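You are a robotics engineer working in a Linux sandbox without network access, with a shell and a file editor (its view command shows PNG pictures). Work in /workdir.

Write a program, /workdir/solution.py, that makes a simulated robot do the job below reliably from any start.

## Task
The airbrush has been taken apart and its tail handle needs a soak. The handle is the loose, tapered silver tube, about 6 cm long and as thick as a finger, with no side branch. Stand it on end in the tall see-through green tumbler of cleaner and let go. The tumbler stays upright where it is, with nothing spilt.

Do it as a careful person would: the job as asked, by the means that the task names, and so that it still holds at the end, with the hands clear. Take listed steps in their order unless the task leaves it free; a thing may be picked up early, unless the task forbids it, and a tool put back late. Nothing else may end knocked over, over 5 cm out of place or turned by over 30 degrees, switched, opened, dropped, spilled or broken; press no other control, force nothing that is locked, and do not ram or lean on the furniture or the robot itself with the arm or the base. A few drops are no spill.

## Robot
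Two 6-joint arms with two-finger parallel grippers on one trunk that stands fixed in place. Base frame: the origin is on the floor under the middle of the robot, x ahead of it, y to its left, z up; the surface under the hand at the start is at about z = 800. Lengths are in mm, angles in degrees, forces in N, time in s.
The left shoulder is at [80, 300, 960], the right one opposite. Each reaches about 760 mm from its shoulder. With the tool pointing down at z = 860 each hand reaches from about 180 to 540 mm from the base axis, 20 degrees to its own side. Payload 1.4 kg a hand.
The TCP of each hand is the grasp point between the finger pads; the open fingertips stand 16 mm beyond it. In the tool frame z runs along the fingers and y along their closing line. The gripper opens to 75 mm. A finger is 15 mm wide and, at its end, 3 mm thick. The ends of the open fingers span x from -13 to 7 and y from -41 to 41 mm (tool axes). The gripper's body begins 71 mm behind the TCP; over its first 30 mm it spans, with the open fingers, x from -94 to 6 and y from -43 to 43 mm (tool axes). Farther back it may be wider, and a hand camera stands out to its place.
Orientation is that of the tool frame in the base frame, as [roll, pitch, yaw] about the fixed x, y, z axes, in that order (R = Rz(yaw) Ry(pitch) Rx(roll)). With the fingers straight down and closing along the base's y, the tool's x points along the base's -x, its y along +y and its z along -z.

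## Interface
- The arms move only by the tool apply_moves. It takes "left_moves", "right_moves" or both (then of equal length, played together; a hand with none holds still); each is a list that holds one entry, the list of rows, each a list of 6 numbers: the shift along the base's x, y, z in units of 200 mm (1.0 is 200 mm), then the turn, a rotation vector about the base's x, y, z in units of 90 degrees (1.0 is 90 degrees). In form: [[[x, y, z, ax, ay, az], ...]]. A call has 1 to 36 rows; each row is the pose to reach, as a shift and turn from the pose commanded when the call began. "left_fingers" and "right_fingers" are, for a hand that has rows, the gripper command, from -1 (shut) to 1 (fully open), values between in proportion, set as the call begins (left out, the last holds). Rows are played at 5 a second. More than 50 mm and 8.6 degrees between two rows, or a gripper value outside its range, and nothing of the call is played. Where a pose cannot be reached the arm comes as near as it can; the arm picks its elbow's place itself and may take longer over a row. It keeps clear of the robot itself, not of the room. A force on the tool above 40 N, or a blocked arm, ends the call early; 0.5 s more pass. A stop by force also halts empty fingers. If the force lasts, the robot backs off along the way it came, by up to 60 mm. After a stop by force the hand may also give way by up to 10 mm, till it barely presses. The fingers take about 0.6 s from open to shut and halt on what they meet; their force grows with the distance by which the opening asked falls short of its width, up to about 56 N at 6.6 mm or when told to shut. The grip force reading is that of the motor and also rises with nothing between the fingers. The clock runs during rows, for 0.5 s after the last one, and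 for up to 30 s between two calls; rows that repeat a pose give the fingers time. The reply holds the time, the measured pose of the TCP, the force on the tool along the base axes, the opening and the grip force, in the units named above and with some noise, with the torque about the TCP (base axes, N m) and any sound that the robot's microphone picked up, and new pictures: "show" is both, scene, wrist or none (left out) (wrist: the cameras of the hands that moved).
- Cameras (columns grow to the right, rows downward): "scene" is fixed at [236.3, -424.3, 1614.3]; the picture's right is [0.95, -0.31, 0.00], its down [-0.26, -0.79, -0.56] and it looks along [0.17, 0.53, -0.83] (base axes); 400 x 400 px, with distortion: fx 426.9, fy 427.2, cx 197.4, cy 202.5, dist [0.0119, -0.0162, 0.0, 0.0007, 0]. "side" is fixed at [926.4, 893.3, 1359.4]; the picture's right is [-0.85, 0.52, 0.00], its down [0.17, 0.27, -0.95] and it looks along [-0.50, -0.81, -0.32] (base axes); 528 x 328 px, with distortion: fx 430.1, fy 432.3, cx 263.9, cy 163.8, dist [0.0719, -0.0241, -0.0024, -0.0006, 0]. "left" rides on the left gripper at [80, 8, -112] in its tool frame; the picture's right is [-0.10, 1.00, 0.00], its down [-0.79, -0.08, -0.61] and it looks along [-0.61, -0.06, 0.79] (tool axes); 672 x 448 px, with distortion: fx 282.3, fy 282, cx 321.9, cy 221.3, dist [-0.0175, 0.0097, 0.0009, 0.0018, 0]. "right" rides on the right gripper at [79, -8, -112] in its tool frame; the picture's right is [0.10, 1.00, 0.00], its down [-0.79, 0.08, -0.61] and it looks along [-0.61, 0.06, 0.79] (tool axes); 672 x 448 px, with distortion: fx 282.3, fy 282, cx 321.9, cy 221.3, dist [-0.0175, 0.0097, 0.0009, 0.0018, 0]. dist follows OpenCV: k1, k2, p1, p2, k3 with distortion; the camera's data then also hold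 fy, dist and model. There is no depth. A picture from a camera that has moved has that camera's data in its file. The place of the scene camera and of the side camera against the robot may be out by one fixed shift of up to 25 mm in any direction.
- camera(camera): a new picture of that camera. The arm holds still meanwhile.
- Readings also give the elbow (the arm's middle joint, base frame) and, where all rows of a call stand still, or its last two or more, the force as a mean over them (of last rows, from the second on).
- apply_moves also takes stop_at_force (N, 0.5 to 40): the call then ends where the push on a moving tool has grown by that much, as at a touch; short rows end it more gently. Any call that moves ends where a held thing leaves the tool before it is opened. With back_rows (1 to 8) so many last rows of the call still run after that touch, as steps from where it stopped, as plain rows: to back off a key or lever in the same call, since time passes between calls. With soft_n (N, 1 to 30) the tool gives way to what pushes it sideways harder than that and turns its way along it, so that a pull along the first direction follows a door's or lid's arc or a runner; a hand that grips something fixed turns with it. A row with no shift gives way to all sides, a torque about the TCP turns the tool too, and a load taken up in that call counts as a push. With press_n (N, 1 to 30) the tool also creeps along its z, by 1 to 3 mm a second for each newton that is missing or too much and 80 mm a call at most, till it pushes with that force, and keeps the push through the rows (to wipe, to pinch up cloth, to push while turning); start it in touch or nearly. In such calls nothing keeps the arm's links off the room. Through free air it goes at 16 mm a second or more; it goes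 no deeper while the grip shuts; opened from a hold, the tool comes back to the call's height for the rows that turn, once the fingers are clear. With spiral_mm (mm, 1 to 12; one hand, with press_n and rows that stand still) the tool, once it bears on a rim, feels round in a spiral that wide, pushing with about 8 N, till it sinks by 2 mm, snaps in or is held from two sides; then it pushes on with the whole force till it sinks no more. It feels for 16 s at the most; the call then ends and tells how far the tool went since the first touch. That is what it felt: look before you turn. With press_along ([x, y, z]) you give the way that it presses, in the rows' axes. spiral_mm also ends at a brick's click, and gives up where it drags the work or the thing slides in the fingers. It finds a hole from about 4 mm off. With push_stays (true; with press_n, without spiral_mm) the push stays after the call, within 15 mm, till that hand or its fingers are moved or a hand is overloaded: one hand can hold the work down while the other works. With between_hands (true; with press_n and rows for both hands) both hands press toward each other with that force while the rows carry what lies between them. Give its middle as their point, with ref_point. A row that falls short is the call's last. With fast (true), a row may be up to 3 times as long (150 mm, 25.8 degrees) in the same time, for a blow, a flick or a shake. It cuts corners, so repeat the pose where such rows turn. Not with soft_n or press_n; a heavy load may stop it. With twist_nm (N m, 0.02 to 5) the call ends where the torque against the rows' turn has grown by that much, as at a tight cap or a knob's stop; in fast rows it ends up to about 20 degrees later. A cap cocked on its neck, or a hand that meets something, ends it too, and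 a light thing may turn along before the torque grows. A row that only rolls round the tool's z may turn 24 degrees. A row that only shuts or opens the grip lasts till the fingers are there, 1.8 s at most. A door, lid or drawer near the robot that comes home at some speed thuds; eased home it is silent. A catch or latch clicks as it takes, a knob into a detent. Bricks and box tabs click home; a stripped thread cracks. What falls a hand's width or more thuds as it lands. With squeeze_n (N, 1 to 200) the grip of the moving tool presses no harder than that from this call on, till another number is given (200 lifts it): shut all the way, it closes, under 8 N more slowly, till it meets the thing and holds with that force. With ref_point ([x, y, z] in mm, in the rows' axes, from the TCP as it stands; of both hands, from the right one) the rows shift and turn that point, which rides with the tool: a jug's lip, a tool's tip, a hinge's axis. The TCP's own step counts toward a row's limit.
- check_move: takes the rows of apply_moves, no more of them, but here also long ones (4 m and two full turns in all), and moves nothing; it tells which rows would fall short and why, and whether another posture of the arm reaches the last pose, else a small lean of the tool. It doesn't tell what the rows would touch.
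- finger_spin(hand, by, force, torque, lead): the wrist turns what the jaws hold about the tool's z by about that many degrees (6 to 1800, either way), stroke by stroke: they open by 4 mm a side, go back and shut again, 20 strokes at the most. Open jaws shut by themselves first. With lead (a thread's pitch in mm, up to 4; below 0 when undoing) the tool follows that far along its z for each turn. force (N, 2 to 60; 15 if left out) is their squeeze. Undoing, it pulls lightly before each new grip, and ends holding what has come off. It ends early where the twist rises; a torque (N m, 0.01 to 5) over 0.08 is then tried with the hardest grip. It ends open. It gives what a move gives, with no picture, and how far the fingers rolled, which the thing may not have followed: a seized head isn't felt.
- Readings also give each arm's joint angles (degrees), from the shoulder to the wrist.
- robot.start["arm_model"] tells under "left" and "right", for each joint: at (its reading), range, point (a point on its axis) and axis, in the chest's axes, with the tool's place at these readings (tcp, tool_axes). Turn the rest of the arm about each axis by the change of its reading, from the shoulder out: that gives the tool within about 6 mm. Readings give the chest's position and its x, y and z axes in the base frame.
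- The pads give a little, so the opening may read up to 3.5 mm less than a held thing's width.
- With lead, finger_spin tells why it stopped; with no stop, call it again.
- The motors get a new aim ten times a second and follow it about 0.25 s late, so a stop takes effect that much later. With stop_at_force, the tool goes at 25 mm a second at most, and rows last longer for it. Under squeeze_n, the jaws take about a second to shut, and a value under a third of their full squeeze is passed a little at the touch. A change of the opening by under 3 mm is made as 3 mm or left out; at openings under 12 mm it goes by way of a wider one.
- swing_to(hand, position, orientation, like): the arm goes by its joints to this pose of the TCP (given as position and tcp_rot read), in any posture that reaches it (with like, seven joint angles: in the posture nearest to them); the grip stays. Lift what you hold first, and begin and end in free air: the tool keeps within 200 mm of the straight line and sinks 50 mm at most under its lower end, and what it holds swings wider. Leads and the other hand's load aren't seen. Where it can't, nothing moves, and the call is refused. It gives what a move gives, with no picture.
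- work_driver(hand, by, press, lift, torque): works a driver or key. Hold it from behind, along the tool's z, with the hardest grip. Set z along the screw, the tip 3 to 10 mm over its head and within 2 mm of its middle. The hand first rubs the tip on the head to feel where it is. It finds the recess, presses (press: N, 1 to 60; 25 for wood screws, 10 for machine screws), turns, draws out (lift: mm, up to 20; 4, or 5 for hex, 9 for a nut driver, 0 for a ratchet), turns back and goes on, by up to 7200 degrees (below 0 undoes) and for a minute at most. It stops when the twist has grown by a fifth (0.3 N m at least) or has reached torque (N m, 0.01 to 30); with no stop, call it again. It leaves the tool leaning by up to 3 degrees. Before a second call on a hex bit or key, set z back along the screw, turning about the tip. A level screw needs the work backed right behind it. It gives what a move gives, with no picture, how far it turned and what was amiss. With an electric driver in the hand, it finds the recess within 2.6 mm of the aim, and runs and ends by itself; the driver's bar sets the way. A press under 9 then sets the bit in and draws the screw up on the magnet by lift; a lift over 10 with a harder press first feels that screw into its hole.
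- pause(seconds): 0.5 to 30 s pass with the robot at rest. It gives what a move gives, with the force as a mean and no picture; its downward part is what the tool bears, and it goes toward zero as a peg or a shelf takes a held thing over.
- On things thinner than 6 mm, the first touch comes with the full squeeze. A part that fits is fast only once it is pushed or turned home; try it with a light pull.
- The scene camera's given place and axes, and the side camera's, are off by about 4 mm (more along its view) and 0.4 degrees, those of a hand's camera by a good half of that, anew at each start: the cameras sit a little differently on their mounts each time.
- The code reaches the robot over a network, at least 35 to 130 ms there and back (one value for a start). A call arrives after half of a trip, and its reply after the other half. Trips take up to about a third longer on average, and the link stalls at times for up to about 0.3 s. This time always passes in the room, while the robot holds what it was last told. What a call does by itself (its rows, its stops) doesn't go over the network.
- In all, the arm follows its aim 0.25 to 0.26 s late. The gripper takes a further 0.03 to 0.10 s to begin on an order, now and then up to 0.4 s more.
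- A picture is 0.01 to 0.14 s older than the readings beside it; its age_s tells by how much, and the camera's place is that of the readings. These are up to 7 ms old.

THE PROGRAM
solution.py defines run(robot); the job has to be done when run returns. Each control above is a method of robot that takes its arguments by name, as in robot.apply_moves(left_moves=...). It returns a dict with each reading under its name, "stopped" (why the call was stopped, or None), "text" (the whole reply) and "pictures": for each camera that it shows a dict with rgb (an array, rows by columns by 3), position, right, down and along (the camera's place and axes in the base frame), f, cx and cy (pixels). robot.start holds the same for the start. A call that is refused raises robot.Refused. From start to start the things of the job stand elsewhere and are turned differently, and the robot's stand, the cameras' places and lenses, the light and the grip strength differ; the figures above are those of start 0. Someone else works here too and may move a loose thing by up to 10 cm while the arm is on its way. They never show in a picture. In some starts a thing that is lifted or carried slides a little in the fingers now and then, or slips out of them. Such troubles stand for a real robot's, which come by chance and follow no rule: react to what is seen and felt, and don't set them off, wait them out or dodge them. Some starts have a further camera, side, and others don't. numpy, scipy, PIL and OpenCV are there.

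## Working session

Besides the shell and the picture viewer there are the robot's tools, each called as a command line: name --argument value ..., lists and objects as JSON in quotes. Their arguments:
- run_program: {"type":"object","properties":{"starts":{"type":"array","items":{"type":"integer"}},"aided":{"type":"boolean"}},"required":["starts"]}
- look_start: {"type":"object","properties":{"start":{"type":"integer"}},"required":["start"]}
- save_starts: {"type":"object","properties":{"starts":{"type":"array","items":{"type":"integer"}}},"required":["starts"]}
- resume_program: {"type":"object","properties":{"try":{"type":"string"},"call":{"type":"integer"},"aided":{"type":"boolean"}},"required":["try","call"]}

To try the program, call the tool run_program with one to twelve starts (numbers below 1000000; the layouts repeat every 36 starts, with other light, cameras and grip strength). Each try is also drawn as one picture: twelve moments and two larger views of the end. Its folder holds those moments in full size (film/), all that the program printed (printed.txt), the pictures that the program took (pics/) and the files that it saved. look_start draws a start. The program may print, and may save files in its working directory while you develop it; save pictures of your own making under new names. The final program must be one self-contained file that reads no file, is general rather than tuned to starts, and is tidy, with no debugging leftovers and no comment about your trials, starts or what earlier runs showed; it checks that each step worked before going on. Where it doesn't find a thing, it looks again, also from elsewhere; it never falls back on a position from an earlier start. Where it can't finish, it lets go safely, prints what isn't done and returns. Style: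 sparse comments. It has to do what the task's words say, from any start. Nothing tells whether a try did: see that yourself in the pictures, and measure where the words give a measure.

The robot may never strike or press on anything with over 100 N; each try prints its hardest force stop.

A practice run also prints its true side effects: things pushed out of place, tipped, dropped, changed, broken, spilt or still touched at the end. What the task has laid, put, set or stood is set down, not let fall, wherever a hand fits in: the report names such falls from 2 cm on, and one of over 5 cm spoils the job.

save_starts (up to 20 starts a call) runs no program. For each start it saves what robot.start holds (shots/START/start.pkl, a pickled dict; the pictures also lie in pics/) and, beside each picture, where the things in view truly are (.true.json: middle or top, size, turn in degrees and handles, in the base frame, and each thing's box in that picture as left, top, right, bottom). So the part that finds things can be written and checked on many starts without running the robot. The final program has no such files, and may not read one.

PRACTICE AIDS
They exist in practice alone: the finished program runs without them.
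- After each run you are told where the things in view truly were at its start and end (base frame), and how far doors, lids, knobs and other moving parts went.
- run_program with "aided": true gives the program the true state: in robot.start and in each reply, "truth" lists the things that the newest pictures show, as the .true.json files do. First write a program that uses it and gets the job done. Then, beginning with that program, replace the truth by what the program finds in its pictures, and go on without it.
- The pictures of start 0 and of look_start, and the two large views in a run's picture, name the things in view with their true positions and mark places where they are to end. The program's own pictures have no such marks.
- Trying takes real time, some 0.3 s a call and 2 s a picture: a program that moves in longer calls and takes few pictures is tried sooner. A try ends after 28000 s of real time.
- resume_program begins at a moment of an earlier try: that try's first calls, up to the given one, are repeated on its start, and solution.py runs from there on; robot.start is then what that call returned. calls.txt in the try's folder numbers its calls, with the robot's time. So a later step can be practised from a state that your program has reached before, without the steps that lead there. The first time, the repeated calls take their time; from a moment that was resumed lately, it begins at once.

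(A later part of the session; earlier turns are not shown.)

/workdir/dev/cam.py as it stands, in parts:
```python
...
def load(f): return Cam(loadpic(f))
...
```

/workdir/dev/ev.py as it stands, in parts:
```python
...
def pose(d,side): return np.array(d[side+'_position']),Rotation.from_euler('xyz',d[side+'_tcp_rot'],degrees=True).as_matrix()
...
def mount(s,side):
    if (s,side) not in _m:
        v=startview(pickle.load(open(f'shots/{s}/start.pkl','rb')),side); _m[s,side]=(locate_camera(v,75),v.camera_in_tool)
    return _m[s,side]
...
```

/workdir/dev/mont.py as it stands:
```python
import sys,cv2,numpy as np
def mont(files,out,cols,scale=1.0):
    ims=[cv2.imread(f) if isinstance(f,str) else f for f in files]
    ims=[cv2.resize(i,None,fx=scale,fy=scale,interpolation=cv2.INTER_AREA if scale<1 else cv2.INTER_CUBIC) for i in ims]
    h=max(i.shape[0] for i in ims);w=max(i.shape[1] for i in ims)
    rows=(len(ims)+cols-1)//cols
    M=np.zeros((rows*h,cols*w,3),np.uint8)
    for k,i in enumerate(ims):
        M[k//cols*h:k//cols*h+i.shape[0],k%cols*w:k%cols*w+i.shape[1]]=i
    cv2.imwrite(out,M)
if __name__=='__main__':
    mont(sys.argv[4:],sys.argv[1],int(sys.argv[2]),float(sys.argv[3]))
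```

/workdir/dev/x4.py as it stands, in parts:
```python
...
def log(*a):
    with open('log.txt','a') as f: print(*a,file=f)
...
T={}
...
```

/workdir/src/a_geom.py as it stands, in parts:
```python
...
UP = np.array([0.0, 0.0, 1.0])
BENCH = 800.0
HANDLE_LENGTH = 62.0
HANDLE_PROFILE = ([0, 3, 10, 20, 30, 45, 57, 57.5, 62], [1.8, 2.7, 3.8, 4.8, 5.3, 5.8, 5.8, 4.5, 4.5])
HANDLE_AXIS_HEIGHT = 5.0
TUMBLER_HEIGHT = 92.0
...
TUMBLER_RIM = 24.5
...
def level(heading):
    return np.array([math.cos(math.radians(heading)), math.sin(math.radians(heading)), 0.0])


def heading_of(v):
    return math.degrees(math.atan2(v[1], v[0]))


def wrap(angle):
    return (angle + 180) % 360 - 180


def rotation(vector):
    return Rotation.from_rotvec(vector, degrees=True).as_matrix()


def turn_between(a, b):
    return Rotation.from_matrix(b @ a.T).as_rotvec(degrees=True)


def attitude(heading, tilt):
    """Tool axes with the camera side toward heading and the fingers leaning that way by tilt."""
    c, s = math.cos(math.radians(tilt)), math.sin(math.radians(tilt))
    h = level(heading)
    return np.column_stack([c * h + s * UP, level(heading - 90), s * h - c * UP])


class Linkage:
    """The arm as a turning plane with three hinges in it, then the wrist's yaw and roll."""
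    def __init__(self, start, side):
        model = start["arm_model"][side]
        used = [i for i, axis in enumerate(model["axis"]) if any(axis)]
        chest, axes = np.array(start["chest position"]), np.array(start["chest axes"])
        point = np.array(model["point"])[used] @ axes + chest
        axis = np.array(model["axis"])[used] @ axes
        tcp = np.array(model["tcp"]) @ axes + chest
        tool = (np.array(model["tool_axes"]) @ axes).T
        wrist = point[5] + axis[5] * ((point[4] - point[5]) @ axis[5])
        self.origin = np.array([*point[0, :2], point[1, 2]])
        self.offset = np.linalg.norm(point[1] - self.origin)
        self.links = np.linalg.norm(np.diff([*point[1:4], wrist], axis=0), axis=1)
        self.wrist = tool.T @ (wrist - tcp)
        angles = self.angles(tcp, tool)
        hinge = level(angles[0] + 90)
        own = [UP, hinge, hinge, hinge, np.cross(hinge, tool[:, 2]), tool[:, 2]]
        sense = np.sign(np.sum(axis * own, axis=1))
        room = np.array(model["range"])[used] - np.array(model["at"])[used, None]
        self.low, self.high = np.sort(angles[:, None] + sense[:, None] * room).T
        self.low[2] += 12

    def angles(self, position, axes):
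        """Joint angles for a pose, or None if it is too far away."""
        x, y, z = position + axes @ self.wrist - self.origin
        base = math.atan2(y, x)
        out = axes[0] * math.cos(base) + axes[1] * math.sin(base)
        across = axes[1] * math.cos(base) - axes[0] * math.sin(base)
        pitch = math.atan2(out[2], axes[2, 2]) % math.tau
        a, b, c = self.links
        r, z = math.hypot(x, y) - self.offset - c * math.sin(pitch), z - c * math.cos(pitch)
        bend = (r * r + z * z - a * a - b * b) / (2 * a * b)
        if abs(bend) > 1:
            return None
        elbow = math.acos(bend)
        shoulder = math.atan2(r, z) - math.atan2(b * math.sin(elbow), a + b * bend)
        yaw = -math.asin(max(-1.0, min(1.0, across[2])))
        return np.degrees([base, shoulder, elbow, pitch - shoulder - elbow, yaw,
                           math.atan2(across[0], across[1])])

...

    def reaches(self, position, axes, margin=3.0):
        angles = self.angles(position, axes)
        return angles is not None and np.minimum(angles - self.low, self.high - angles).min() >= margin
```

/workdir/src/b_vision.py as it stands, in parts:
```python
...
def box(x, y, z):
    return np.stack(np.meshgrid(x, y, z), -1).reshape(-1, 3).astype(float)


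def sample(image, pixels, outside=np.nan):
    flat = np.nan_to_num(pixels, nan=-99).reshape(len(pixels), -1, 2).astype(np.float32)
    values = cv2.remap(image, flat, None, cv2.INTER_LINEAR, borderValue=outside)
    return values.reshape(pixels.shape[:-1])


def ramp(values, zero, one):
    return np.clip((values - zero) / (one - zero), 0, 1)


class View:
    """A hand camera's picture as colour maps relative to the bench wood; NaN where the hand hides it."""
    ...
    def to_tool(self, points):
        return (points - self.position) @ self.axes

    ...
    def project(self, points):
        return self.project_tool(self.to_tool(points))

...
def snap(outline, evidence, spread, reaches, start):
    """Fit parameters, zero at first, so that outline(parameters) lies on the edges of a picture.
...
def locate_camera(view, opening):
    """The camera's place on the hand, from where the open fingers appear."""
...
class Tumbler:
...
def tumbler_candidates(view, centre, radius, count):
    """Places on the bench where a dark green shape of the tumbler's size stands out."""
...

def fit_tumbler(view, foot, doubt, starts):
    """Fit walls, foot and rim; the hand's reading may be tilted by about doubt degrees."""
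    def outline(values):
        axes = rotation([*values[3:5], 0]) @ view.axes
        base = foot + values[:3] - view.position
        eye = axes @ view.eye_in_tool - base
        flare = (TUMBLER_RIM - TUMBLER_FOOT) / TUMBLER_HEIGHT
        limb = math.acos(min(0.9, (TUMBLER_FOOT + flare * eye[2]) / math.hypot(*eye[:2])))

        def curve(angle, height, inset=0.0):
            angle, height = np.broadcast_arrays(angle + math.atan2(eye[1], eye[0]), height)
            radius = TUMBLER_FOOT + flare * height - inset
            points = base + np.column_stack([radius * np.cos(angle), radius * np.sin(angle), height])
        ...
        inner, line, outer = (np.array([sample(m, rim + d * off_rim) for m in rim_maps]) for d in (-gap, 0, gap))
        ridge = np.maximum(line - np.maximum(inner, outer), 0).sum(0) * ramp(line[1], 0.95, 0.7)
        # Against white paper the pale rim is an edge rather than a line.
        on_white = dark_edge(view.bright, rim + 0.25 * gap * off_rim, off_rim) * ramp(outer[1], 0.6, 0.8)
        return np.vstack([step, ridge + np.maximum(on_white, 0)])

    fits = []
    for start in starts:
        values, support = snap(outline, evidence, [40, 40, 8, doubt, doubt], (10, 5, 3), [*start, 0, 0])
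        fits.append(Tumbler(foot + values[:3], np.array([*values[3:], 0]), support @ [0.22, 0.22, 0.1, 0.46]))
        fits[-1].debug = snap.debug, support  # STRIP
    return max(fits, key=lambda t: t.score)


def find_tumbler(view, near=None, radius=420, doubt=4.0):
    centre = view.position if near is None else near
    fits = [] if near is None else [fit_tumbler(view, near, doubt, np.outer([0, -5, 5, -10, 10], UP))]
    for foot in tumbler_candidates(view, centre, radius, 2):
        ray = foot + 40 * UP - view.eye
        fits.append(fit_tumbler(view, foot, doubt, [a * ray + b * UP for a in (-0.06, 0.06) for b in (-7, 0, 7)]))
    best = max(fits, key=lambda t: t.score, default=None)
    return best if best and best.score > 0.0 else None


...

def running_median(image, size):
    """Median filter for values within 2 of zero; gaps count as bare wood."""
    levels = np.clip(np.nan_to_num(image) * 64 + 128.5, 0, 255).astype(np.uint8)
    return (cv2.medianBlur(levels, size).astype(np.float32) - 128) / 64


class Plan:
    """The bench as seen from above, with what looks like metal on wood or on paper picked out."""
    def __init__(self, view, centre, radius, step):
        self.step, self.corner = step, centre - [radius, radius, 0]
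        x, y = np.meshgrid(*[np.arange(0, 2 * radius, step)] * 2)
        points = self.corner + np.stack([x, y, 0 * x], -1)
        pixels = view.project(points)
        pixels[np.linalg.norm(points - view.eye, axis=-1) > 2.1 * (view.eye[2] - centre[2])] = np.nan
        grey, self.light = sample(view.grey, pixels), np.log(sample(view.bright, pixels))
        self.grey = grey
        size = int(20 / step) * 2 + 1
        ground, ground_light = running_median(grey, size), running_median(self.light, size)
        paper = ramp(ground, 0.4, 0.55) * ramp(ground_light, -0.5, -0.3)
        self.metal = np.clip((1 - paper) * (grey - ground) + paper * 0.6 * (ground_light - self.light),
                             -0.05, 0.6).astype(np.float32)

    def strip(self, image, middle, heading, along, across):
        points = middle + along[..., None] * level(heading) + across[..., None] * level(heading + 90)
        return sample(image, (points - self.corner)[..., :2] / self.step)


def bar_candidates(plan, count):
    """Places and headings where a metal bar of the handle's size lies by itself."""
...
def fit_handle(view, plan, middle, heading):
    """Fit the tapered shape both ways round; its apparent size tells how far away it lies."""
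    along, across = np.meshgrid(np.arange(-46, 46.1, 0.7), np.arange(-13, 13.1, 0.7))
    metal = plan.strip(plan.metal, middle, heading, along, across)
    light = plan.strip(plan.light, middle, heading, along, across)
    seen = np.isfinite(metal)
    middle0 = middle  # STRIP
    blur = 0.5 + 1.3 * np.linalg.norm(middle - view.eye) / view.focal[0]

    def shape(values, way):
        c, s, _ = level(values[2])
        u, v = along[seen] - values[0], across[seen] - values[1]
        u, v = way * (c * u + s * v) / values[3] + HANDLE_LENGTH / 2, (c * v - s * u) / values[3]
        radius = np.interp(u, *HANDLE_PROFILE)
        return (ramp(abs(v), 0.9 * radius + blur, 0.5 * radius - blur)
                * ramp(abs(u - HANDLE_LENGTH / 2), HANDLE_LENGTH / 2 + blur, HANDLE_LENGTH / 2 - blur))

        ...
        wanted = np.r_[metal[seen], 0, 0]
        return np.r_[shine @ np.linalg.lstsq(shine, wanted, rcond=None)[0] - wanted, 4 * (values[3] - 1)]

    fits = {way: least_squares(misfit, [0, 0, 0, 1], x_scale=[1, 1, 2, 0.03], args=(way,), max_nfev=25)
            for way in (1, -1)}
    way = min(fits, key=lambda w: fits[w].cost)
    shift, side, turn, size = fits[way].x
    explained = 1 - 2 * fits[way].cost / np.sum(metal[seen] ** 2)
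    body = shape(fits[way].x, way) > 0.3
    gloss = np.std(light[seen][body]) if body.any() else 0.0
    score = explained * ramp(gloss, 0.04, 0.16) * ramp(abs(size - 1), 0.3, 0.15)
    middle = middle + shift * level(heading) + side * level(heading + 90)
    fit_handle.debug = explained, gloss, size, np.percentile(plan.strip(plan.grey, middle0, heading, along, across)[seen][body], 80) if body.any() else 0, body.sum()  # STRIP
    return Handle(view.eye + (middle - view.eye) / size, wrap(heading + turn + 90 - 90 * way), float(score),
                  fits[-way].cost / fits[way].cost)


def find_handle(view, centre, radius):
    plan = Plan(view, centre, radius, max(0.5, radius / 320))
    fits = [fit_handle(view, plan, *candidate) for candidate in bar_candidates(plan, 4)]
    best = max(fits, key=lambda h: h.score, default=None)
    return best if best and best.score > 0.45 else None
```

```bash
cd /workdir && python3 - <<'E'
s=open('src/b_vision.py').read()
a=s.index('def fit_tumbler'); 
s=s.replace('''def fit_tumbler(view, foot, doubt, starts):
    """Fit walls, foot and rim; the hand's reading may be tilted by about doubt degrees."""
    def outline(values):
        axes = rotation([*values[3:5], 0]) @ view.axes
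''','''def fit_tumbler(view, foot, lean, spread, starts):
    """Fit walls, foot and rim: the place of the foot, and by how much the hand leans from its reading."""
    def outline(values):
        axes = rotation(lean + [*values[3:], 0]) @ view.axes
''')
s=s.replace('''        values, support = snap(outline, evidence, [40, 40, 8, doubt, doubt], (10, 5, 3), [*start, 0, 0])
        fits.append(Tumbler(foot + values[:3], np.array([*values[3:], 0]), support @ [0.22, 0.22, 0.1, 0.46]))
''','''        values, support = snap(outline, evidence, spread, (10, 5, 3), [*start, 0, 0])
        fits.append(Tumbler(foot + values[:3], lean + [*values[3:], 0], support @ [0.22, 0.22, 0.1, 0.46]))
''')
a=s.index('def find_tumbler'); b=s.index('def running_median')
s=s[:a]+'''def find_tumbler(view, centre, radius):
    fits = []
    for foot in tumbler_candidates(view, centre, radius, 2):
        ray = foot + 40 * UP - view.eye
        starts = [a * ray + b * UP for a in (-0.06, 0.06) for b in (-7, 0, 7)]
        fits.append(fit_tumbler(view, foot, np.zeros(3), [40, 40, 8, 4, 4], starts))
    best = max(fits, key=lambda t: t.score, default=None)
    find_tumbler.best = best  # STRIP
    return best if best and best.score > 0.42 else None


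def track_tumbler(view, known):
    fit = fit_tumbler(view, known.foot, known.lean, [3, 3, 2, 1, 1], [np.zeros(3)])
    track_tumbler.best = fit  # STRIP
    return fit if fit.score > 0.27 else None


@dataclass
class Handle:
    middle: np.ndarray
    heading: float  # from the thin end to the thick one
    promise: float = 0.0
    sure: bool = False

    def point(self, along):
        return self.middle + (along - HANDLE_LENGTH / 2) * level(self.heading)


'''+s[b:]
a=s.index('    body = shape(fits[way].x, way) > 0.3')
s=s[:a]+'''    body = shape(fits[way].x, way) > 0.3
    gloss = np.std(light[seen][body]) if body.any() else 0.0
    whole = body.sum() * 0.7 ** 2 / (size ** 2 * 530)
    taper = fits[-way].cost / fits[way].cost
    beside = np.meshgrid(np.arange(-50, 51, 2.0), np.r_[-30:-11:2, 12:31:2])
    alone = np.mean(np.nan_to_num(ramp(abs(plan.strip(plan.grey, middle, heading, *beside)), 0.3, 0.15), nan=0.7))
    promise = explained * ramp(gloss, 0.03, 0.08) * ramp(abs(size - 1), 0.5, 0.2) * min(whole, 1) * alone
    sure = explained > 0.8 and gloss > 0.1 and abs(size - 1) < 0.17 and taper > 1.2 and whole > 0.85
    middle = middle + shift * level(heading) + side * level(heading + 90)
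    handle = Handle(view.eye + (middle - view.eye) / np.clip(size, 0.9, 1.1), wrap(heading + turn + 90 - 90 * way),
                    promise, sure)
    handle.debug = 'ex%.2f gl%.2f sz%.2f tp%.2f wh%.2f al%.2f' % (explained, gloss, size, taper, whole, alone)  # STRIP
    return handle


def find_handles(view, centre, radius):
    """What looks like the handle lying on the bench, the likeliest first."""
    plan = Plan(view, centre, radius, max(0.5, radius / 320))
    fits = [fit_handle(view, plan, *bar) for bar in bar_candidates(plan, 2 + int(radius / 50))]
    find_handles.all = fits  # STRIP
    return sorted((h for h in fits if h.sure or h.promise > 0.35), key=lambda h: (not h.sure, -h.promise))
'''
s=s.replace("    middle0 = middle  # STRIP\n","")
s=s.replace("""        grey, self.light = sample(view.grey, pixels), np.log(sample(view.bright, pixels))
        self.grey = grey
""","""        self.grey, self.light = sample(view.grey, pixels), np.log(sample(view.bright, pixels))
""").replace("running_median(grey, size)","running_median(self.grey, size)").replace("(1 - paper) * (grey - ground)","(1 - paper) * (self.grey - ground)")
open('src/b_vision.py','w').write(s)
E
cat > src/c_arm.py <<'E'
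from b_vision import *  # STRIP


TRAVEL_HEIGHT = BENCH + TUMBLER_HEIGHT + 35
JOINT_LAG = np.array([0.25, 0.65, 0.35, 0.3, 0.3, 0.3])
HAND = np.vstack([
    box([-5, 7], [-16, 16], 16), box([-28, 7], [-20, 20], -10), box([-55, -25, 7], [-30, 0, 30], -35),
    box([-96, -60, -25, 8], [-48, -16, 16, 48], [-55, -90, -125]), box([60, 100], [-30, 0, 30], [-95, -135])])


class Setback(Exception):
    """A step did not work out."""


class Arm:
    """Moves by joint angles, aiming past each goal by what friction holds back."""

    def __init__(self, robot, side):
        self.robot, self.side = robot, side
        self.linkage = Linkage(robot.start, side)
        self.read(robot.start)
        self.command = self.angles
        self.lead = np.outer([-1, 1], JOINT_LAG)
        self.shape = HAND
        picture = robot.start["pictures"][side]
        camera = np.column_stack([picture["right"], picture["down"], picture["along"]])
        self.mount = self.axes.T @ (picture["position"] - self.position), self.axes.T @ camera
        self.calibrated = False
        self.view_of(picture)

    def read(self, reply):
        self.position = np.array(reply[f"{self.side}_position"], float)
        self.axes = Rotation.from_euler("xyz", reply[f"{self.side}_tcp_rot"], degrees=True).as_matrix()
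        self.opening = reply[f"{self.side}_grip_width"]
        self.angles = self.linkage.angles(self.position, self.axes)

    def view_of(self, picture):
        view = View(picture, self.position, self.axes, self.mount, self.opening)
        if not self.calibrated and self.opening > 70 and (eye := locate_camera(view, self.opening)) is not None:
            view.eye_in_tool, self.mount, self.calibrated = eye, (eye, self.mount[1]), True
        return view

    def play(self, path, opening=None, **options):
        if opening is not None:
            options[f"{self.side}_fingers"] = opening / 37.5 - 1
        for first in range(0, len(path), 36):
            part = path[first:first + 36]
            position, axes = self.linkage.pose(self.command)
            rows = [np.r_[(p - position) / 200, turn_between(axes, a) / 90].tolist()
                    for p, a in map(self.linkage.pose, part)]
            reply = self.robot.apply_moves(**{f"{self.side}_moves": [rows]}, **options)
            self.read(reply)
            self.command = self.angles if reply["stopped"] else part[-1]
            if reply["stopped"]:
                raise Setback(f"the {self.side} arm stopped: {reply['stopped']}")
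        return reply

    def look(self):
        return self.view_of(self.play([self.command], show="wrist")["pictures"][self.side])

    def set_fingers(self, opening, rows=4, **options):
        self.play([self.command] * rows, opening, **options)

    def follow(self, route, opening=None, pace=24):
        """Ease through joint poses at about pace mm a row."""
        way = np.clip((route[-1] - (route[-2] if len(route) > 1 else self.angles)) / 0.2 + 0.5, 0, 1)
        share = np.array([1 - way, way])
        route = np.array([self.command, *route[:-1], route[-1] + (share * self.lead).sum(0)])
        poses = [self.linkage.pose(angles) for angles in route]
        lengths = [max(np.linalg.norm(q - p), 5.5 * np.linalg.norm(turn_between(a, b)), 1e-3)
                   for (p, a), (q, b) in zip(poses, poses[1:])]
        done = np.r_[0, np.cumsum(lengths)]
        rows = math.ceil(done[-1] / pace) + 1
        marks = done[-1] * np.sin(np.linspace(0, math.pi / 2, rows + 1)[1:]) ** 2
        self.play(np.column_stack([np.interp(marks, done, joint) for joint in route.T]), opening)
        return share

    def goal(self, position, axes):
        if not self.linkage.reaches(position, axes, 0.5):
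            raise Setback(f"the {self.side} arm does not reach")
        return self.linkage.angles(position, axes)

    def settle(self, position, axes, tolerance=1.2):
        """A short, slow move through free air, corrected until the hand is there."""
        goal = self.goal(position, axes)
        for _ in range(5):
            short = np.linalg.norm(position - self.position) < 20
            share = self.follow([goal], pace=6)
            if short:
                self.lead += 0.5 * (share == 1) * np.clip(goal - self.angles, -0.6, 0.6)
            if np.linalg.norm(position - self.position) < tolerance:
                break

    def touch_down(self, position, axes, limit):
        """Lower the soft arm in small steps, from this pose on, until the bench holds the fingertips back."""
        for depth in range(0, limit, 5):
            self.follow([self.goal(position - depth * UP, axes)], pace=4)
            if self.position[2] > position[2] - depth + 4.5:
                self.play([self.angles + self.lead.mean(0) + [0, JOINT_LAG[1], 0, 0, 0, 0]])
                return
        raise Setback("the bench was not felt")

    def rise(self, angles):
        """Joint poses that lead up until the hand and its load clear the tumbler."""
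        route = [angles]
        while True:
            position, axes = self.linkage.pose(route[-1])
            if position[2] + (self.shape @ axes[2]).min() >= TRAVEL_HEIGHT or len(route) > 50:
                return route
            if self.linkage.reaches(position + 6 * UP, axes, 1.5):
                route.append(self.linkage.angles(position + 6 * UP, axes))
            else:
                route.append(route[-1] - [0, 0.6, 0, 0, 0, 0])

    def travel(self, position, axes, opening=None):
        up, down = self.rise(self.angles), self.rise(self.goal(position, axes))[::-1]
        across = np.linspace(up[-1], down[0], 21)[1:-1]
        sag = max(TRAVEL_HEIGHT - p[2] - (self.shape @ a[2]).min() for p, a in map(self.linkage.pose, across))
        across[:, 1] -= max(sag, 0) / 7 * np.sin(np.linspace(0, math.pi, 21)[1:-1])
        self.follow([*up[1:], *across, *down], opening)
E
python3 - <<'E'
s=open('/workdir/src/a_geom.py').read()
s=s.replace('''        """Joint angles for a pose, or None if it is too far away."""''','''        """Joint angles for a pose; the arm points at one that is too far away."""''')
s=s.replace('''        if abs(bend) > 1:
            return None
        elbow = math.acos(bend)
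''','''        elbow = math.acos(max(-1.0, min(1.0, bend)))
''')
a=s.index('    def reaches')
s=s[:a]+'''    def margin(self, position, axes):
        angles = self.angles(position, axes)
        return np.minimum(angles - self.low, self.high - angles).min()

    def reaches(self, position, axes, margin=3.0):
        return self.margin(position, axes) >= margin
'''
open('/workdir/src/a_geom.py','w').write(s)
E
python3 - <<'E'
import sys;sys.path[:0]=['dev','src']
from ev import *
d=pickle.load(open('shots/0/start.pkl','rb'))
for side in('left','right'):
    L=Linkage(d,side);print(L.origin,L.offset,L.links,L.wrist,L.low,L.high)
for x in (380,430,480,530,580,630,680):
  for y in (-206,-106,-6,94):
    o=[]
    for t in (28,20,10,0):
        R=attitude(90,t);p=np.array([x,y-20,804.])-R@[4,0,15]
        o+=['%3.0f/%3.0f'%(L.margin(p,R),L.margin(p+40*UP,R))]
    R=attitude(90,28);p=np.array([x,y-20,804.])-R@[4,0,15]
    print(x,y,*o,L.angles(p,R))
E
grep -i -m3 "stop" runs/004_start0/calls.txt | cut -c1-300; python3 --version
```

```text
[  60.0  300.0  960.1] 20.000249998437518 [ 264.0  252.2   74.0] [ -44.0    0.0 -166.4] [-173.0  -88.0    0.2  -74.2  -88.0 -118.0] [ 148.0  118.0  161.2  101.8   88.0  118.0]
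[  60.0 -300.0  960.1] 20.000249998437518 [ 264.0  252.2   74.0] [ -44.0    0.0 -166.3] [-148.0  -88.0    0.2  -74.2  -88.0 -118.0] [ 173.0  118.0  161.2  101.8   88.0  118.0]
380 -206  39/ 39  34/ 34  29/ 29  23/ 23 [ -9.5  29.3 104.6  51.1 -27.6  79.3]
380 -106  19/ 19  15/ 15  11/ 11   7/  7 [  8.3  27.2 108.2  40.2 -27.7  99.4]
380 -6   1/  1  -1/ -1  -4/ -4  -7/ -7 [ 24.6  30.4 103.3  33.9 -25.3 117.4]
380 94 -13/-13 -14/-14 -15/-15 -18/-18 [ 37.6  38.1  90.1  33.8 -21.8 131.1]
430 -206  37/ 37  33/ 33  29/ 29  24/ 24 [ -8.2  37.4  90.4  56.6 -27.7  80.7]
430 -106  20/ 20  17/ 17  13/ 13   9/  9 [  7.2  35.4  93.9  46.9 -27.8  98.1]
430 -6   4/  4   2/  2  -0/ -0  -3/ -3 [ 21.6  38.2  89.2  41.5 -25.9 114.2]
430 94  -9/ -9 -10/-10 -11/-11 -13/-13 [ 33.7  45.7  75.9  42.0 -23.0 127.0]
480 -206  36/ 31  33/ 31  29/ 29  24/ 24 [ -7.3  46.2  74.1  63.5 -27.8  81.8]
480 -106  21/ 21  18/ 18  15/ 15  11/ 11 [  6.3  44.3  77.7  54.7 -27.8  97.2]
480 -6   6/  6   5/  5   3/  3  -0/ -0 [ 19.2  47.1  72.8  50.2 -26.3 111.6]
480 94  -6/ -6  -6/ -6  -8/ -8 -10/-10 [ 30.4  54.8  58.3  51.8 -23.9 123.6]
530 -206  29/ 22  29/ 22  29/ 21  25/ 19 [ -6.5  57.0  53.6  72.9 -27.8  82.7]
530 -106  22/ 22  19/ 19  16/ 16  13/ 13 [  5.7  54.8  57.8  64.4 -27.9  96.4]
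530 -6   9/  9   7/  7   5/  5   2/ -4 [ 17.3  57.9  52.0  61.1 -26.6 109.4]
530 94  -3/ -3  -3/ -3  -5/ -5  -7/ -7 [ 27.7  68.1  32.3  65.8 -24.6 120.7]
580 -206  12/  1  13/  2  12/ -3   9/ -4 [ -5.9  74.9  18.1  90.1 -27.8  83.4]
580 -106  22/ 14  18/  8   9/ -1  -0/ -3 [  5.1  70.3  27.3  79.7 -27.9  95.8]
580 -6  10/ -0  -0/ -0  -0/ -0  -0/ -3 [ 15.7  77.3  13.5  81.0 -26.9 107.7]
580 94  -0/ -0  -1/ -1  -2/ -2  -4/ -4 [ 25.4  84.3   0.0  82.9 -25.1 118.2]
630 -206  -0/ -1  -0/ -1  -0/ -1  -0/ -2 [ -5.4  84.3   0.0  98.5 -27.9  83.9]
630 -106  -0/ -0  -0/ -0  -0/ -0  -0/ -2 [  4.7  84.2   0.0  93.3 -27.9  95.3]
630 -6  -0/ -0  -0/ -0  -0/ -0  -0/ -1 [ 14.4  84.4   0.0  88.1 -27.0 106.2]
630 94  -0/ -0  -0/ -0  -0/ -0  -2/ -2 [ 23.4  84.7   0.0  83.3 -25.5 116.1]
680 -206  -0/ -0  -0/ -0  -0/ -0  -0/ -1 [ -4.9  84.8   0.0  97.8 -27.9  84.4]
680 -106  -0/ -0  -0/ -0  -0/ -0  -0/ -1 [  4.3  84.7   0.0  93.0 -27.9  94.9]
680 -6  -0/ -0  -0/ -0  -0/ -0  -0/ -1 [ 13.3  84.8   0.0  88.2 -27.2 105.0]
680 94  -0/ -0  -0/ -0  -0/ -0  -0/ -0 [ 21.7  85.1   0.0  83.8 -25.9 114.2]
Python 3.13.15
```

```bash
cd /workdir && python3 - <<'E'
s=open('src/a_geom.py').read()
s=s.replace("self.low[2] += 12","self.low[2] = 8  # the elbow stays bent")
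open('src/a_geom.py','w').write(s)
s=open('src/c_arm.py').read()
a=s.index('    def touch_down')
s=s[:a]+'''    def touch_down(self, position, axes, limit):
        """Lower the soft arm in small steps, from this pose on, until the bench holds the fingertips back."""
        for depth in range(0, limit, 4):
            self.follow([self.goal(position - depth * UP, axes)], pace=4)
            if self.position[2] > position[2] - depth + 4.5:
                return
        raise Setback("the bench was not felt")

    def lowest(self, position, axes):
        return position[2] + (self.shape @ axes[2]).min()

    def rise(self, angles, height=TRAVEL_HEIGHT):
        """Joint poses that lead up, as straight as they can, until the hand and its load clear a height."""
        route = [angles]
        while self.lowest(*(pose := self.linkage.pose(route[-1]))) < height and len(route) < 80:
            higher = pose[0] + 4 * UP, pose[1]
            route.append(self.linkage.angles(*higher) if self.linkage.reaches(*higher, 5)
                         else route[-1] - [0, 0.4, 0, 0, 0, 0])
        return route

    def above(self, position, axes, height):
        return self.linkage.pose(self.rise(self.goal(position, axes), self.lowest(position, axes) + height)[-1])

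    def travel(self, position, axes, opening=None):
        up, down = self.rise(self.angles), self.rise(self.goal(position, axes))[::-1]
        across = np.linspace(up[-1], down[0], 21)
        sag = max(TRAVEL_HEIGHT - self.lowest(*self.linkage.pose(angles)) for angles in across)
        across[:, 1] -= max(sag, 0) / 7 * np.sin(np.linspace(0, math.pi, 21))
        self.follow([*up[1:], *across[1:-1], *down], opening)
'''
open('src/c_arm.py','w').write(s)
E
cat > src/d_plan.py <<'E'
from c_arm import *  # STRIP


PINCH = np.array([4.0, 0.0, 15.5])
THIN_END = 11.0
HANG = 17


@dataclass
class Grip:
    """Where along the handle it is pinched, and how the hand is turned, tilted and leant sideways to it."""
    along: float
    turn: float
    tilt: float
    lean: float
    cost: float

    @property
    def endwise(self):
        return abs(self.turn) == 90

    @property
    def width(self):
        return HANDLE_LENGTH if self.endwise else 2 * np.interp(self.along, *HANDLE_PROFILE)

    @property
    def opening(self):
        return min(self.width + 17, 75)

    def pose(self, handle):
        heading = handle.heading + self.turn
        axes = rotation(self.lean * level(heading)) @ attitude(heading, self.tilt)
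        return handle.point(self.along) - UP - axes @ PINCH, axes


# The more the hand tilts at the bench, the steeper and deeper its fingers enter the tumbler.
STANDING_GRIPS = sorted(
    (Grip(THIN_END, turn, tilt, lean, abs(turn) + 0.5 * (28 - tilt) + 0.6 * abs(lean))
     for turn, tilt, lean in box([0, -6, 6], [28, 22], [0, -5, 5, -10, 10])), key=lambda g: g.cost)
CARRYING_GRIPS = sorted(
    (Grip(HANDLE_LENGTH / 2 + 3 * (abs(turn) != 90), turn, tilt, lean,
          25 * (abs(turn) == 90) + 0.15 * abs(tilt) + abs(lean))
     for turn, tilt, lean in box([0, 180, -90, 90], range(-52, 29, 8), [0, -8, 8, -16, 16, -22, 22])
     if abs(turn) != 90 or lean == 0), key=lambda g: g.cost)


def clearance(position, axes, foot):
    points = position + HAND @ axes.T - foot
    return np.hypot(np.maximum(np.hypot(*points.T[:2]) - TUMBLER_RIM, 0),
                    np.maximum(points[:, 2] - TUMBLER_HEIGHT, 0)).min()


def grip_cost(arm, grip, handle, foot):
    pose = grip.pose(handle)
    margin = arm.linkage.margin(*pose)
    if margin < 1.5:
        return math.inf
    room = clearance(*pose, foot) - 25 * grip.endwise
    return grip.cost + max(0, 10 - margin) + 0.7 * max(0, 35 - room) if room > 7 else math.inf


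def best_grip(arm, grips, handle, foot):
    cost, grip = min(((grip_cost(arm, g, handle, foot), g) for g in grips), key=lambda pair: pair[0])
    return cost, grip if cost < math.inf else None


def dip_pose(arm, tumbler, splay, hang, height=None, back=0.0):
    """The hand over the tumbler with the pinch at a height above the rim, or as deep as the fingers fit.

    splay is the angle between fingers and handle, hang how far the handle's foot swings toward the arm.
    """
    outward = heading_of(tumbler.foot - arm.linkage.origin)
    slope = splay - hang
    ahead = 6 + min(0, 50 * math.sin(math.radians(hang))) - back
    if height is None:
        height = 1.5 - (ahead + 12) / math.tan(math.radians(max(slope, 42)))
    axes = attitude(outward + 180, -slope)
    pinch = tumbler.foot + (TUMBLER_HEIGHT + height) * UP + ahead * level(outward)
    return pinch - axes @ PINCH, rotation(-tumbler.lean) @ axes


def best_hang(arm, tumbler, splay, height=None, back=0.0, margin=6):
    return next((hang for hang in range(HANG, -16, -2)
                 if arm.linkage.reaches(*dip_pose(arm, tumbler, splay, hang, height, back), margin)), None)


def viewpoint(arm, point, height, tilts):
    """A pose at this height from which the point shows clear of the fingers."""
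    outward = heading_of(point - arm.linkage.origin)
    for tilt in tilts:
        axes = attitude(outward + 180, tilt)
        eye, ray = axes @ arm.mount[0], axes @ [-0.35, 0, 1]
        position = point + ray * (height + eye[2] - point[2]) / ray[2] - eye
        if arm.linkage.reaches(position, axes, 5):
            return position, axes
    return None
E
cat > src/e_job.py <<'E'
from d_plan import *  # STRIP


LYING = BENCH + HANDLE_AXIS_HEIGHT
SURVEY = [("right", 540, -40), ("left", 540, 80), ("right", 620, -220), ("left", 620, 260)]


class Job:
    def __init__(self, robot):
        self.arms = {side: Arm(robot, side) for side in ("right", "left")}
        self.arm = None
        self.tumbler = None
        self.views = []
        self.grip = None

    def use(self, arm):
        if self.arm not in (None, arm):
            self.park(self.arm)
        self.arm = arm

    def park(self, arm):
        outward = math.copysign(15, arm.linkage.origin[1])
        arm.travel(arm.linkage.origin + 290 * level(outward) + 30 * UP, attitude(outward + 180, -8))

    def survey(self, side, x, y):
        self.use(self.arms[side])
        point = np.array([x, y, LYING])
        self.arm.travel(*viewpoint(self.arm, point, BENCH + 210, range(-16, -60, -4)), 8)
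        view = self.arm.look()
        self.views.append(view)
        self.tumbler = find_tumbler(view, point, 350) or self.tumbler
        return find_handles(view, point, 300)

    def inspect(self, point):
        """Look straight down on a place; returns the handle if it surely lies about there."""
        for arm in sorted(self.arms.values(), key=lambda a: a is not self.arm):
            if pose := viewpoint(arm, point, TRAVEL_HEIGHT + 20, range(12, -25, -4)):
                self.use(arm)
                arm.travel(*pose, 75)
                view = arm.look()
                self.tumbler = find_tumbler(view, point, 200) or self.tumbler
                return next((h for h in find_handles(view, np.r_[point[:2], LYING], 160) if h.sure), None)
        return None

    def locate(self, hint):
        handle = None if hint is None else self.inspect(hint)
        for place in SURVEY:
            if handle and self.tumbler:
                return handle
            for guess in self.survey(*place)[:2]:
                handle = handle or self.inspect(guess.middle)
        raise Setback("the tumbler was not found" if handle else "the handle was not found")

    def finisher(self):
        """The arms that can dip the handle well, or else the nearer one."""
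        good = [arm for arm in self.arms.values() if (best_hang(arm, self.tumbler, 65, margin=12) or 0) >= 11]
        return good or [min(self.arms.values(), key=lambda a: np.linalg.norm(a.linkage.origin - self.tumbler.foot))]

    def bare(self, spots):
        ring = np.array([r * level(a) for r in (10, 25, 40, 55) for a in range(0, 360, 15)])
        wood = 0
        for view in self.views:
            pixels = view.project(spots[:, None] + ring)
            wood = np.maximum(wood, abs(sample(view.grey, pixels)) < 0.25)
        return wood.mean(1) > 0.93

    def resting_places(self):
        """Ways to lay the handle on bare wood so that it can be taken for standing, the best first."""
        spots = box(range(400, 600, 25), range(-250, 251, 50), LYING)
        spots = spots[self.bare(spots) & (np.linalg.norm(spots - self.tumbler.foot, axis=1) > 125)]
        places = [Handle(spot, heading) for spot in spots for heading in range(-180, 180, 15)]
        arms = self.finisher()
        ease = [min(25, max(arm.linkage.margin(*STANDING_GRIPS[0].pose(place)) for arm in arms))
                - 0.02 * np.linalg.norm(place.middle - spots.mean(0)) for place in places]
        return [places[i] for i in np.argsort(ease)[::-1]]

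    def choose(self, handle):
        foot = self.tumbler.foot
        for arms, grips in ((self.finisher(), STANDING_GRIPS), (self.arms.values(), CARRYING_GRIPS)):
            (_, grip), arm = min(((best_grip(a, grips, handle, foot), a) for a in arms), key=lambda o: o[0][0])
            if grip:
                return arm, grip
        raise Setback("the handle lies out of reach")

    def spot_handle(self, expected, radius):
        view = self.arm.look()
        handle = next((h for h in find_handles(view, expected.middle, radius) if h.sure), None)
        if handle is None:
            raise Setback("the handle is no longer where it lay")
        self.hint = handle.middle
        return handle, view

    def pick(self, handle):
        for _ in range(4):
            arm, grip = self.choose(handle)
            self.use(arm)
            handle.middle[2] = LYING
            arm.travel(*arm.above(*grip.pose(handle), 42), grip.opening)
            handle, view = self.spot_handle(handle, 140)
            self.tumbler = find_tumbler(view, handle.middle, 170) or self.tumbler
            chosen, grip = self.choose(handle)
            position, axes = grip.pose(handle)
            if (chosen is arm and np.linalg.norm((position - arm.position)[:2]) < 30
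                    and np.linalg.norm(turn_between(axes, arm.axes)) < 20):
                break
        else:
            raise Setback("no steady approach to the handle")
        for _ in range(3):
            arm.settle(*arm.above(*grip.pose(handle), 12), 2)
            handle, _ = self.spot_handle(handle, 70)
            arm.settle(*arm.above(*grip.pose(handle), 6), 1.5)
            position, axes = grip.pose(handle)
            arm.touch_down(position - 2 * UP, axes, 25)
            handle, view = self.spot_handle(handle, 70)
            miss = handle.point(grip.along) - arm.position - arm.axes @ PINCH
            ahead, aside = (miss @ level(handle.heading + turn) for turn in (0, 90))
            log('miss', ahead, aside, miss[2])  # STRIP
            if abs(ahead) < (2 if grip.along == THIN_END else 4) and abs(aside) < 4:
                break
        else:
            raise Setback("the fingers did not come down around the handle")
        self.grip, self.source = grip, handle
        arm.set_fingers(0, 7, squeeze_n=25)
        self.width = arm.opening
        arm.look()  # STRIP
        arm.shape = np.vstack([HAND, view.to_tool(np.array([handle.point(0), handle.point(HANDLE_LENGTH)]))])
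        self.check_hold()
        arm.follow(arm.rise(arm.angles, BENCH + 50), pace=10)
        self.check_hold()
        arm.look()  # STRIP

    def check_hold(self):
        if abs(self.arm.opening - self.grip.width) > 3:
            raise Setback("the handle is not in the fingers as it should be")

    def let_go(self):
        self.arm.set_fingers(self.arm.opening + 5)
        self.arm.set_fingers(self.grip.opening, 2)
        self.arm.shape, self.grip = HAND, None

    def lay_down(self, places):
        arm, grip = self.arm, self.grip
        place = next((p for p in places if grip_cost(arm, grip, p, self.tumbler.foot) < grip.cost + 5), self.source)
        position, axes = grip.pose(place)
        arm.travel(*arm.above(position, axes, 30))
        self.hint = place.middle
        arm.touch_down(*arm.above(position, axes, 12), 45)
        self.let_go()

    def dip(self, splay, height=None, back=0.0):
        hang = best_hang(self.arm, self.tumbler, splay, height, back)
        if hang is None:
            raise Setback("the tumbler is out of this arm's reach")
        return dip_pose(self.arm, self.tumbler, splay, hang, height, back)

    def insert(self):
        arm = self.arm
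        splay = 93 - self.grip.tilt
        for _ in range(3):
            expected = self.tumbler.foot
            arm.travel(*self.dip(splay - 12, 90, 80))
            view = arm.look()
            self.check_hold()
            tumbler = find_tumbler(view, expected, 150)
            if tumbler is None:
                raise Setback("the tumbler is no longer where it stood")
            self.tumbler = tumbler
            if np.linalg.norm(tumbler.foot - expected) < 40:
                break
        for height in (66, 30, 6, None):
            for _ in range(3):
                arm.settle(*self.dip(splay, height), 2 if height else 1.3)
                view = arm.look()
                self.check_hold()
                tumbler = track_tumbler(view, self.tumbler)
                if tumbler is None:
                    raise Setback("the tumbler is no longer where it stood")
                self.tumbler = tumbler
                log('dip', height, self.dip(splay, height)[0] - arm.position)  # STRIP
                if np.linalg.norm(self.dip(splay, height)[0] - arm.position) < 4:
                    break
        arm.set_fingers(arm.opening + 4.5, 6)
        arm.shape, self.grip = HAND, None
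        arm.look()  # STRIP
        arm.settle(*self.dip(splay, 30), 6)
        arm.look()  # STRIP
        arm.travel(*self.dip(splay, 60, 30), 75)
        arm.look()  # STRIP

    def work(self):
        self.hint = None
        for _ in range(6):
            try:
                self.pick(self.locate(self.hint))
                if self.grip.along == THIN_END:
                    self.insert()
                    return
                self.lay_down(self.resting_places())
            except Setback as setback:
                print(f"Trying again: {setback}.")
                if self.grip and self.arm.opening > 2:
                    self.lay_down([])
                elif self.grip:
                    self.let_go()


def run(robot):
    job = Job(robot)
    for arm in job.arms.values():
        if arm.side == "left":
            job.park(arm)
    job.work()
    job.park(job.arm)
E
cat > dev/hooks.py <<'E'


import pickle, sys, traceback
np.set_printoptions(precision=1, suppress=True, linewidth=200, floatmode='fixed')
SHOTS, TRUTH, NOW = [], {}, [0, 0]
def log(*a):
    with open('log.txt', 'a') as f:
        print('%3d %5.1f' % tuple(NOW), *['%.2f' % x if isinstance(x, float) else x for x in a], file=f)
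def _truth(reply):
    o = ''
    for t in reply.get('truth') or []:
        if t['name'] in ('airbrush handle', 'rinse tumbler'):
            TRUTH[t['name']] = t
            o += ' %s%s y%s t%s' % (t['name'][0].upper(), np.array(t['centre']), t.get('yaw'), t.get('tilt'))
    return o
class Spy:
    def __init__(self, robot):
        self.robot, self.start, self.Refused = robot, robot.start, robot.Refused
    def apply_moves(self, **k):
        r = self.robot.apply_moves(**k)
        self.last = r
        side = 'left' if 'left_moves' in k else 'right'
        NOW[0] += 1; NOW[1] = r['time']
        names = [f.name for f in traceback.extract_stack()[:-2] if f.name not in ('_look', 'run', 'work', '<module>', '_run_code', '_run_module_as_main')]
        self.where = '/'.join(names)
        log(' ', side[0], self.where, np.array(r[side + '_position']), 'w%.1f' % r[side + '_grip_width'], r['stopped'] or '', _truth(r) if 'show' in k else '',
            *[l for l in r['text'].split('\n') if 'sound' in l.lower() or 'heard' in l.lower()])
        return r
    def __getattr__(self, n):
        return getattr(self.robot, n)
_old_look = Arm.look
def _look(self):
    v = _old_look(self)
    r = self.robot.last
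    pic = dict(r['pictures'][self.side]); pic.pop('rgb')
    SHOTS.append(dict(tag=self.robot.where, call=NOW[0], side=self.side, pic=pic, position=self.position, axes=self.axes, opening=self.opening, truth=r.get('truth'), mount=self.mount))
    return v
Arm.look = _look
def _wrap(name, show):
    old = globals()[name]
    def new(*a, **k):
        out = old(*a, **k)
        log(name, show(new, out))
        return out
    globals()[name] = new
def _t(f, out):
    t = f.best
    return t and '%s lean%s sc%.2f %s %s' % (t.foot, t.lean[:2], t.score, t.debug[1], 'ok' if out else 'REJECTED')
_wrap('find_tumbler', _t); _wrap('track_tumbler', _t)
_wrap('find_handles', lambda f, out: ' | '.join('%s hd%.0f pr%.2f %s %s' % (h.middle, h.heading, h.promise, 'SURE' * int(h.sure), h.debug) for h in (out or sorted(f.all, key=lambda h: -h.promise)[:1])))
_old_choose = Job.choose
def _choose(self, *a):
    out = _old_choose(self, *a); log('choose', out[0].side, np.array([out[1].along, out[1].turn, out[1].tilt, out[1].lean])); return out
Job.choose = _choose
_old_run = run
def run(robot):
    try:
        _old_run(Spy(robot))
    finally:
        pickle.dump(SHOTS, open('shots.pkl', 'wb'))
E
cat > dev/build.py <<'E'
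import glob,sys,re
dev=len(sys.argv)>1
out=[]
for f in sorted(glob.glob('src/[a-z]_*.py')):
    for l in open(f):
        if l.rstrip().endswith('# STRIP') and (not dev or l.startswith('from ')): continue
        out.append(l)
s=''.join(out)
if dev:
    s+=open('dev/hooks.py').read()
    for extra in sys.argv[2:]: s+='\n'+open(extra).read()
open('solution.py','w').write(s); compile(s,'solution.py','exec'); print(s.count('\n'),'lines')
E
python3 dev/build.py dev
```

```text
938 lines
```

run_program --starts '[0,2]' --aided true

```text
start 0: the program ran to its end; ended at 85 s after 44 calls; force stops 0; side effects: none; picture: runs/008_start0/film.png
truly, at the start (base frame, mm): airbrush handle middle [480.0, -106.0, 805.0], turned 0.0 degrees; rinse tumbler middle [511.0, 71.0, 846.0], turned 109.0 degrees; air valve middle [686.0, 169.0, 806.0], turned 51.0 degrees; needle case middle [734.0, 245.0, 808.0], turned 69.0 degrees; chuck nut middle [714.0, 175.0, 804.0], turned 179.0 degrees; spring guide middle [706.0, 153.0, 805.0], turned 9.0 degrees; needle guide middle [729.0, 161.0, 803.0], turned -174.0 degrees; airbrush body middle [706.0, 103.0, 808.0], turned 101.0 degrees; needle spring middle [742.0, 153.0, 803.0], turned 8.0 degrees; airbrush trigger middle [758.0, 182.0, 807.0], turned -90.0 degrees; needle cap middle [754.0, 168.0, 803.0], turned -90.0 degrees; sculpting spatula middle [739.0, -127.0, 802.0], turned -84.0 degrees; nozzle head middle [753.0, 153.0, 804.0], turned -169.0 degrees; wooden clay tool middle [724.0, -99.0, 805.0], turned -94.0 degrees; steel pick middle [731.0, -117.0, 803.0], turned -85.0 degrees; pliers handle middle [754.0, -148.0, 806.0], turned to -0.0 degrees (shut 0.0, open 28.0)
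truly, at the end (base frame, mm): airbrush handle middle [516.0, 74.0, 835.0], turned 124.0 degrees; rinse tumbler middle [512.0, 72.0, 846.0], turned 109.0 degrees; blank toy head middle [680.0, -585.0, 914.0], turned -90.0 degrees; blank vinyl toy middle [680.0, -585.0, 855.0], turned -90.0 degrees; turntable plate middle [680.0, -585.0, 819.0], turned to 0.0 degrees (shut 0.0, open 360.0); painting turntable middle [680.0, -585.0, 807.0], turned -90.0 degrees; air valve middle [686.0, 169.0, 806.0], turned 51.0 degrees
truly, parts that move: pliers handle turns from 0 (shut) to 28 (open) degrees: -0 at the start, -0 to -0 on the way, -0 at the end; turntable plate turns from 0 (shut) to 360 (open) degrees: 0 at the start, 0 to 0 on the way, 0 at the end

start 2: the program ran to its end; ended at 206 s after 105 calls; force stops 0; side effects: none; picture: runs/008_start2/film.png
truly, at the start (base frame, mm): airbrush handle middle [580.0, -106.0, 805.0], turned 0.0 degrees; rinse tumbler middle [446.0, 0.0, 846.0], turned -85.0 degrees; top drawer middle [568.0, -450.0, 537.0], slid to 0.0 (shut 0.0, open 315.0); air valve middle [786.0, 169.0, 806.0], turned 51.0 degrees; spring guide middle [806.0, 153.0, 805.0], turned 9.0 degrees; needle case middle [834.0, 245.0, 808.0], turned 69.0 degrees
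truly, at the end (base frame, mm): airbrush handle middle [451.0, 4.0, 835.0], turned -162.0 degrees; rinse tumbler middle [446.0, 0.0, 846.0], turned -85.0 degrees
truly, parts that move: top drawer slides from 0 (shut) to 315 (open) mm: 0 at the start, 0 to 0 on the way, 0 at the end; pliers handle turns from 0 (shut) to 28 (open) degrees: -0 at the start, -0 to -0 on the way, -0 at the end
Trying again: the handle is not in the fingers as it should be.
Trying again: the right arm stopped: stopped in row 2 (right hand): the held thing left the tool; the commanded pose is now the measured one.
Trying again: the right arm stopped: stopped in row 7 (right hand): the held thing left the tool; the commanded pose is now the measured one.
```

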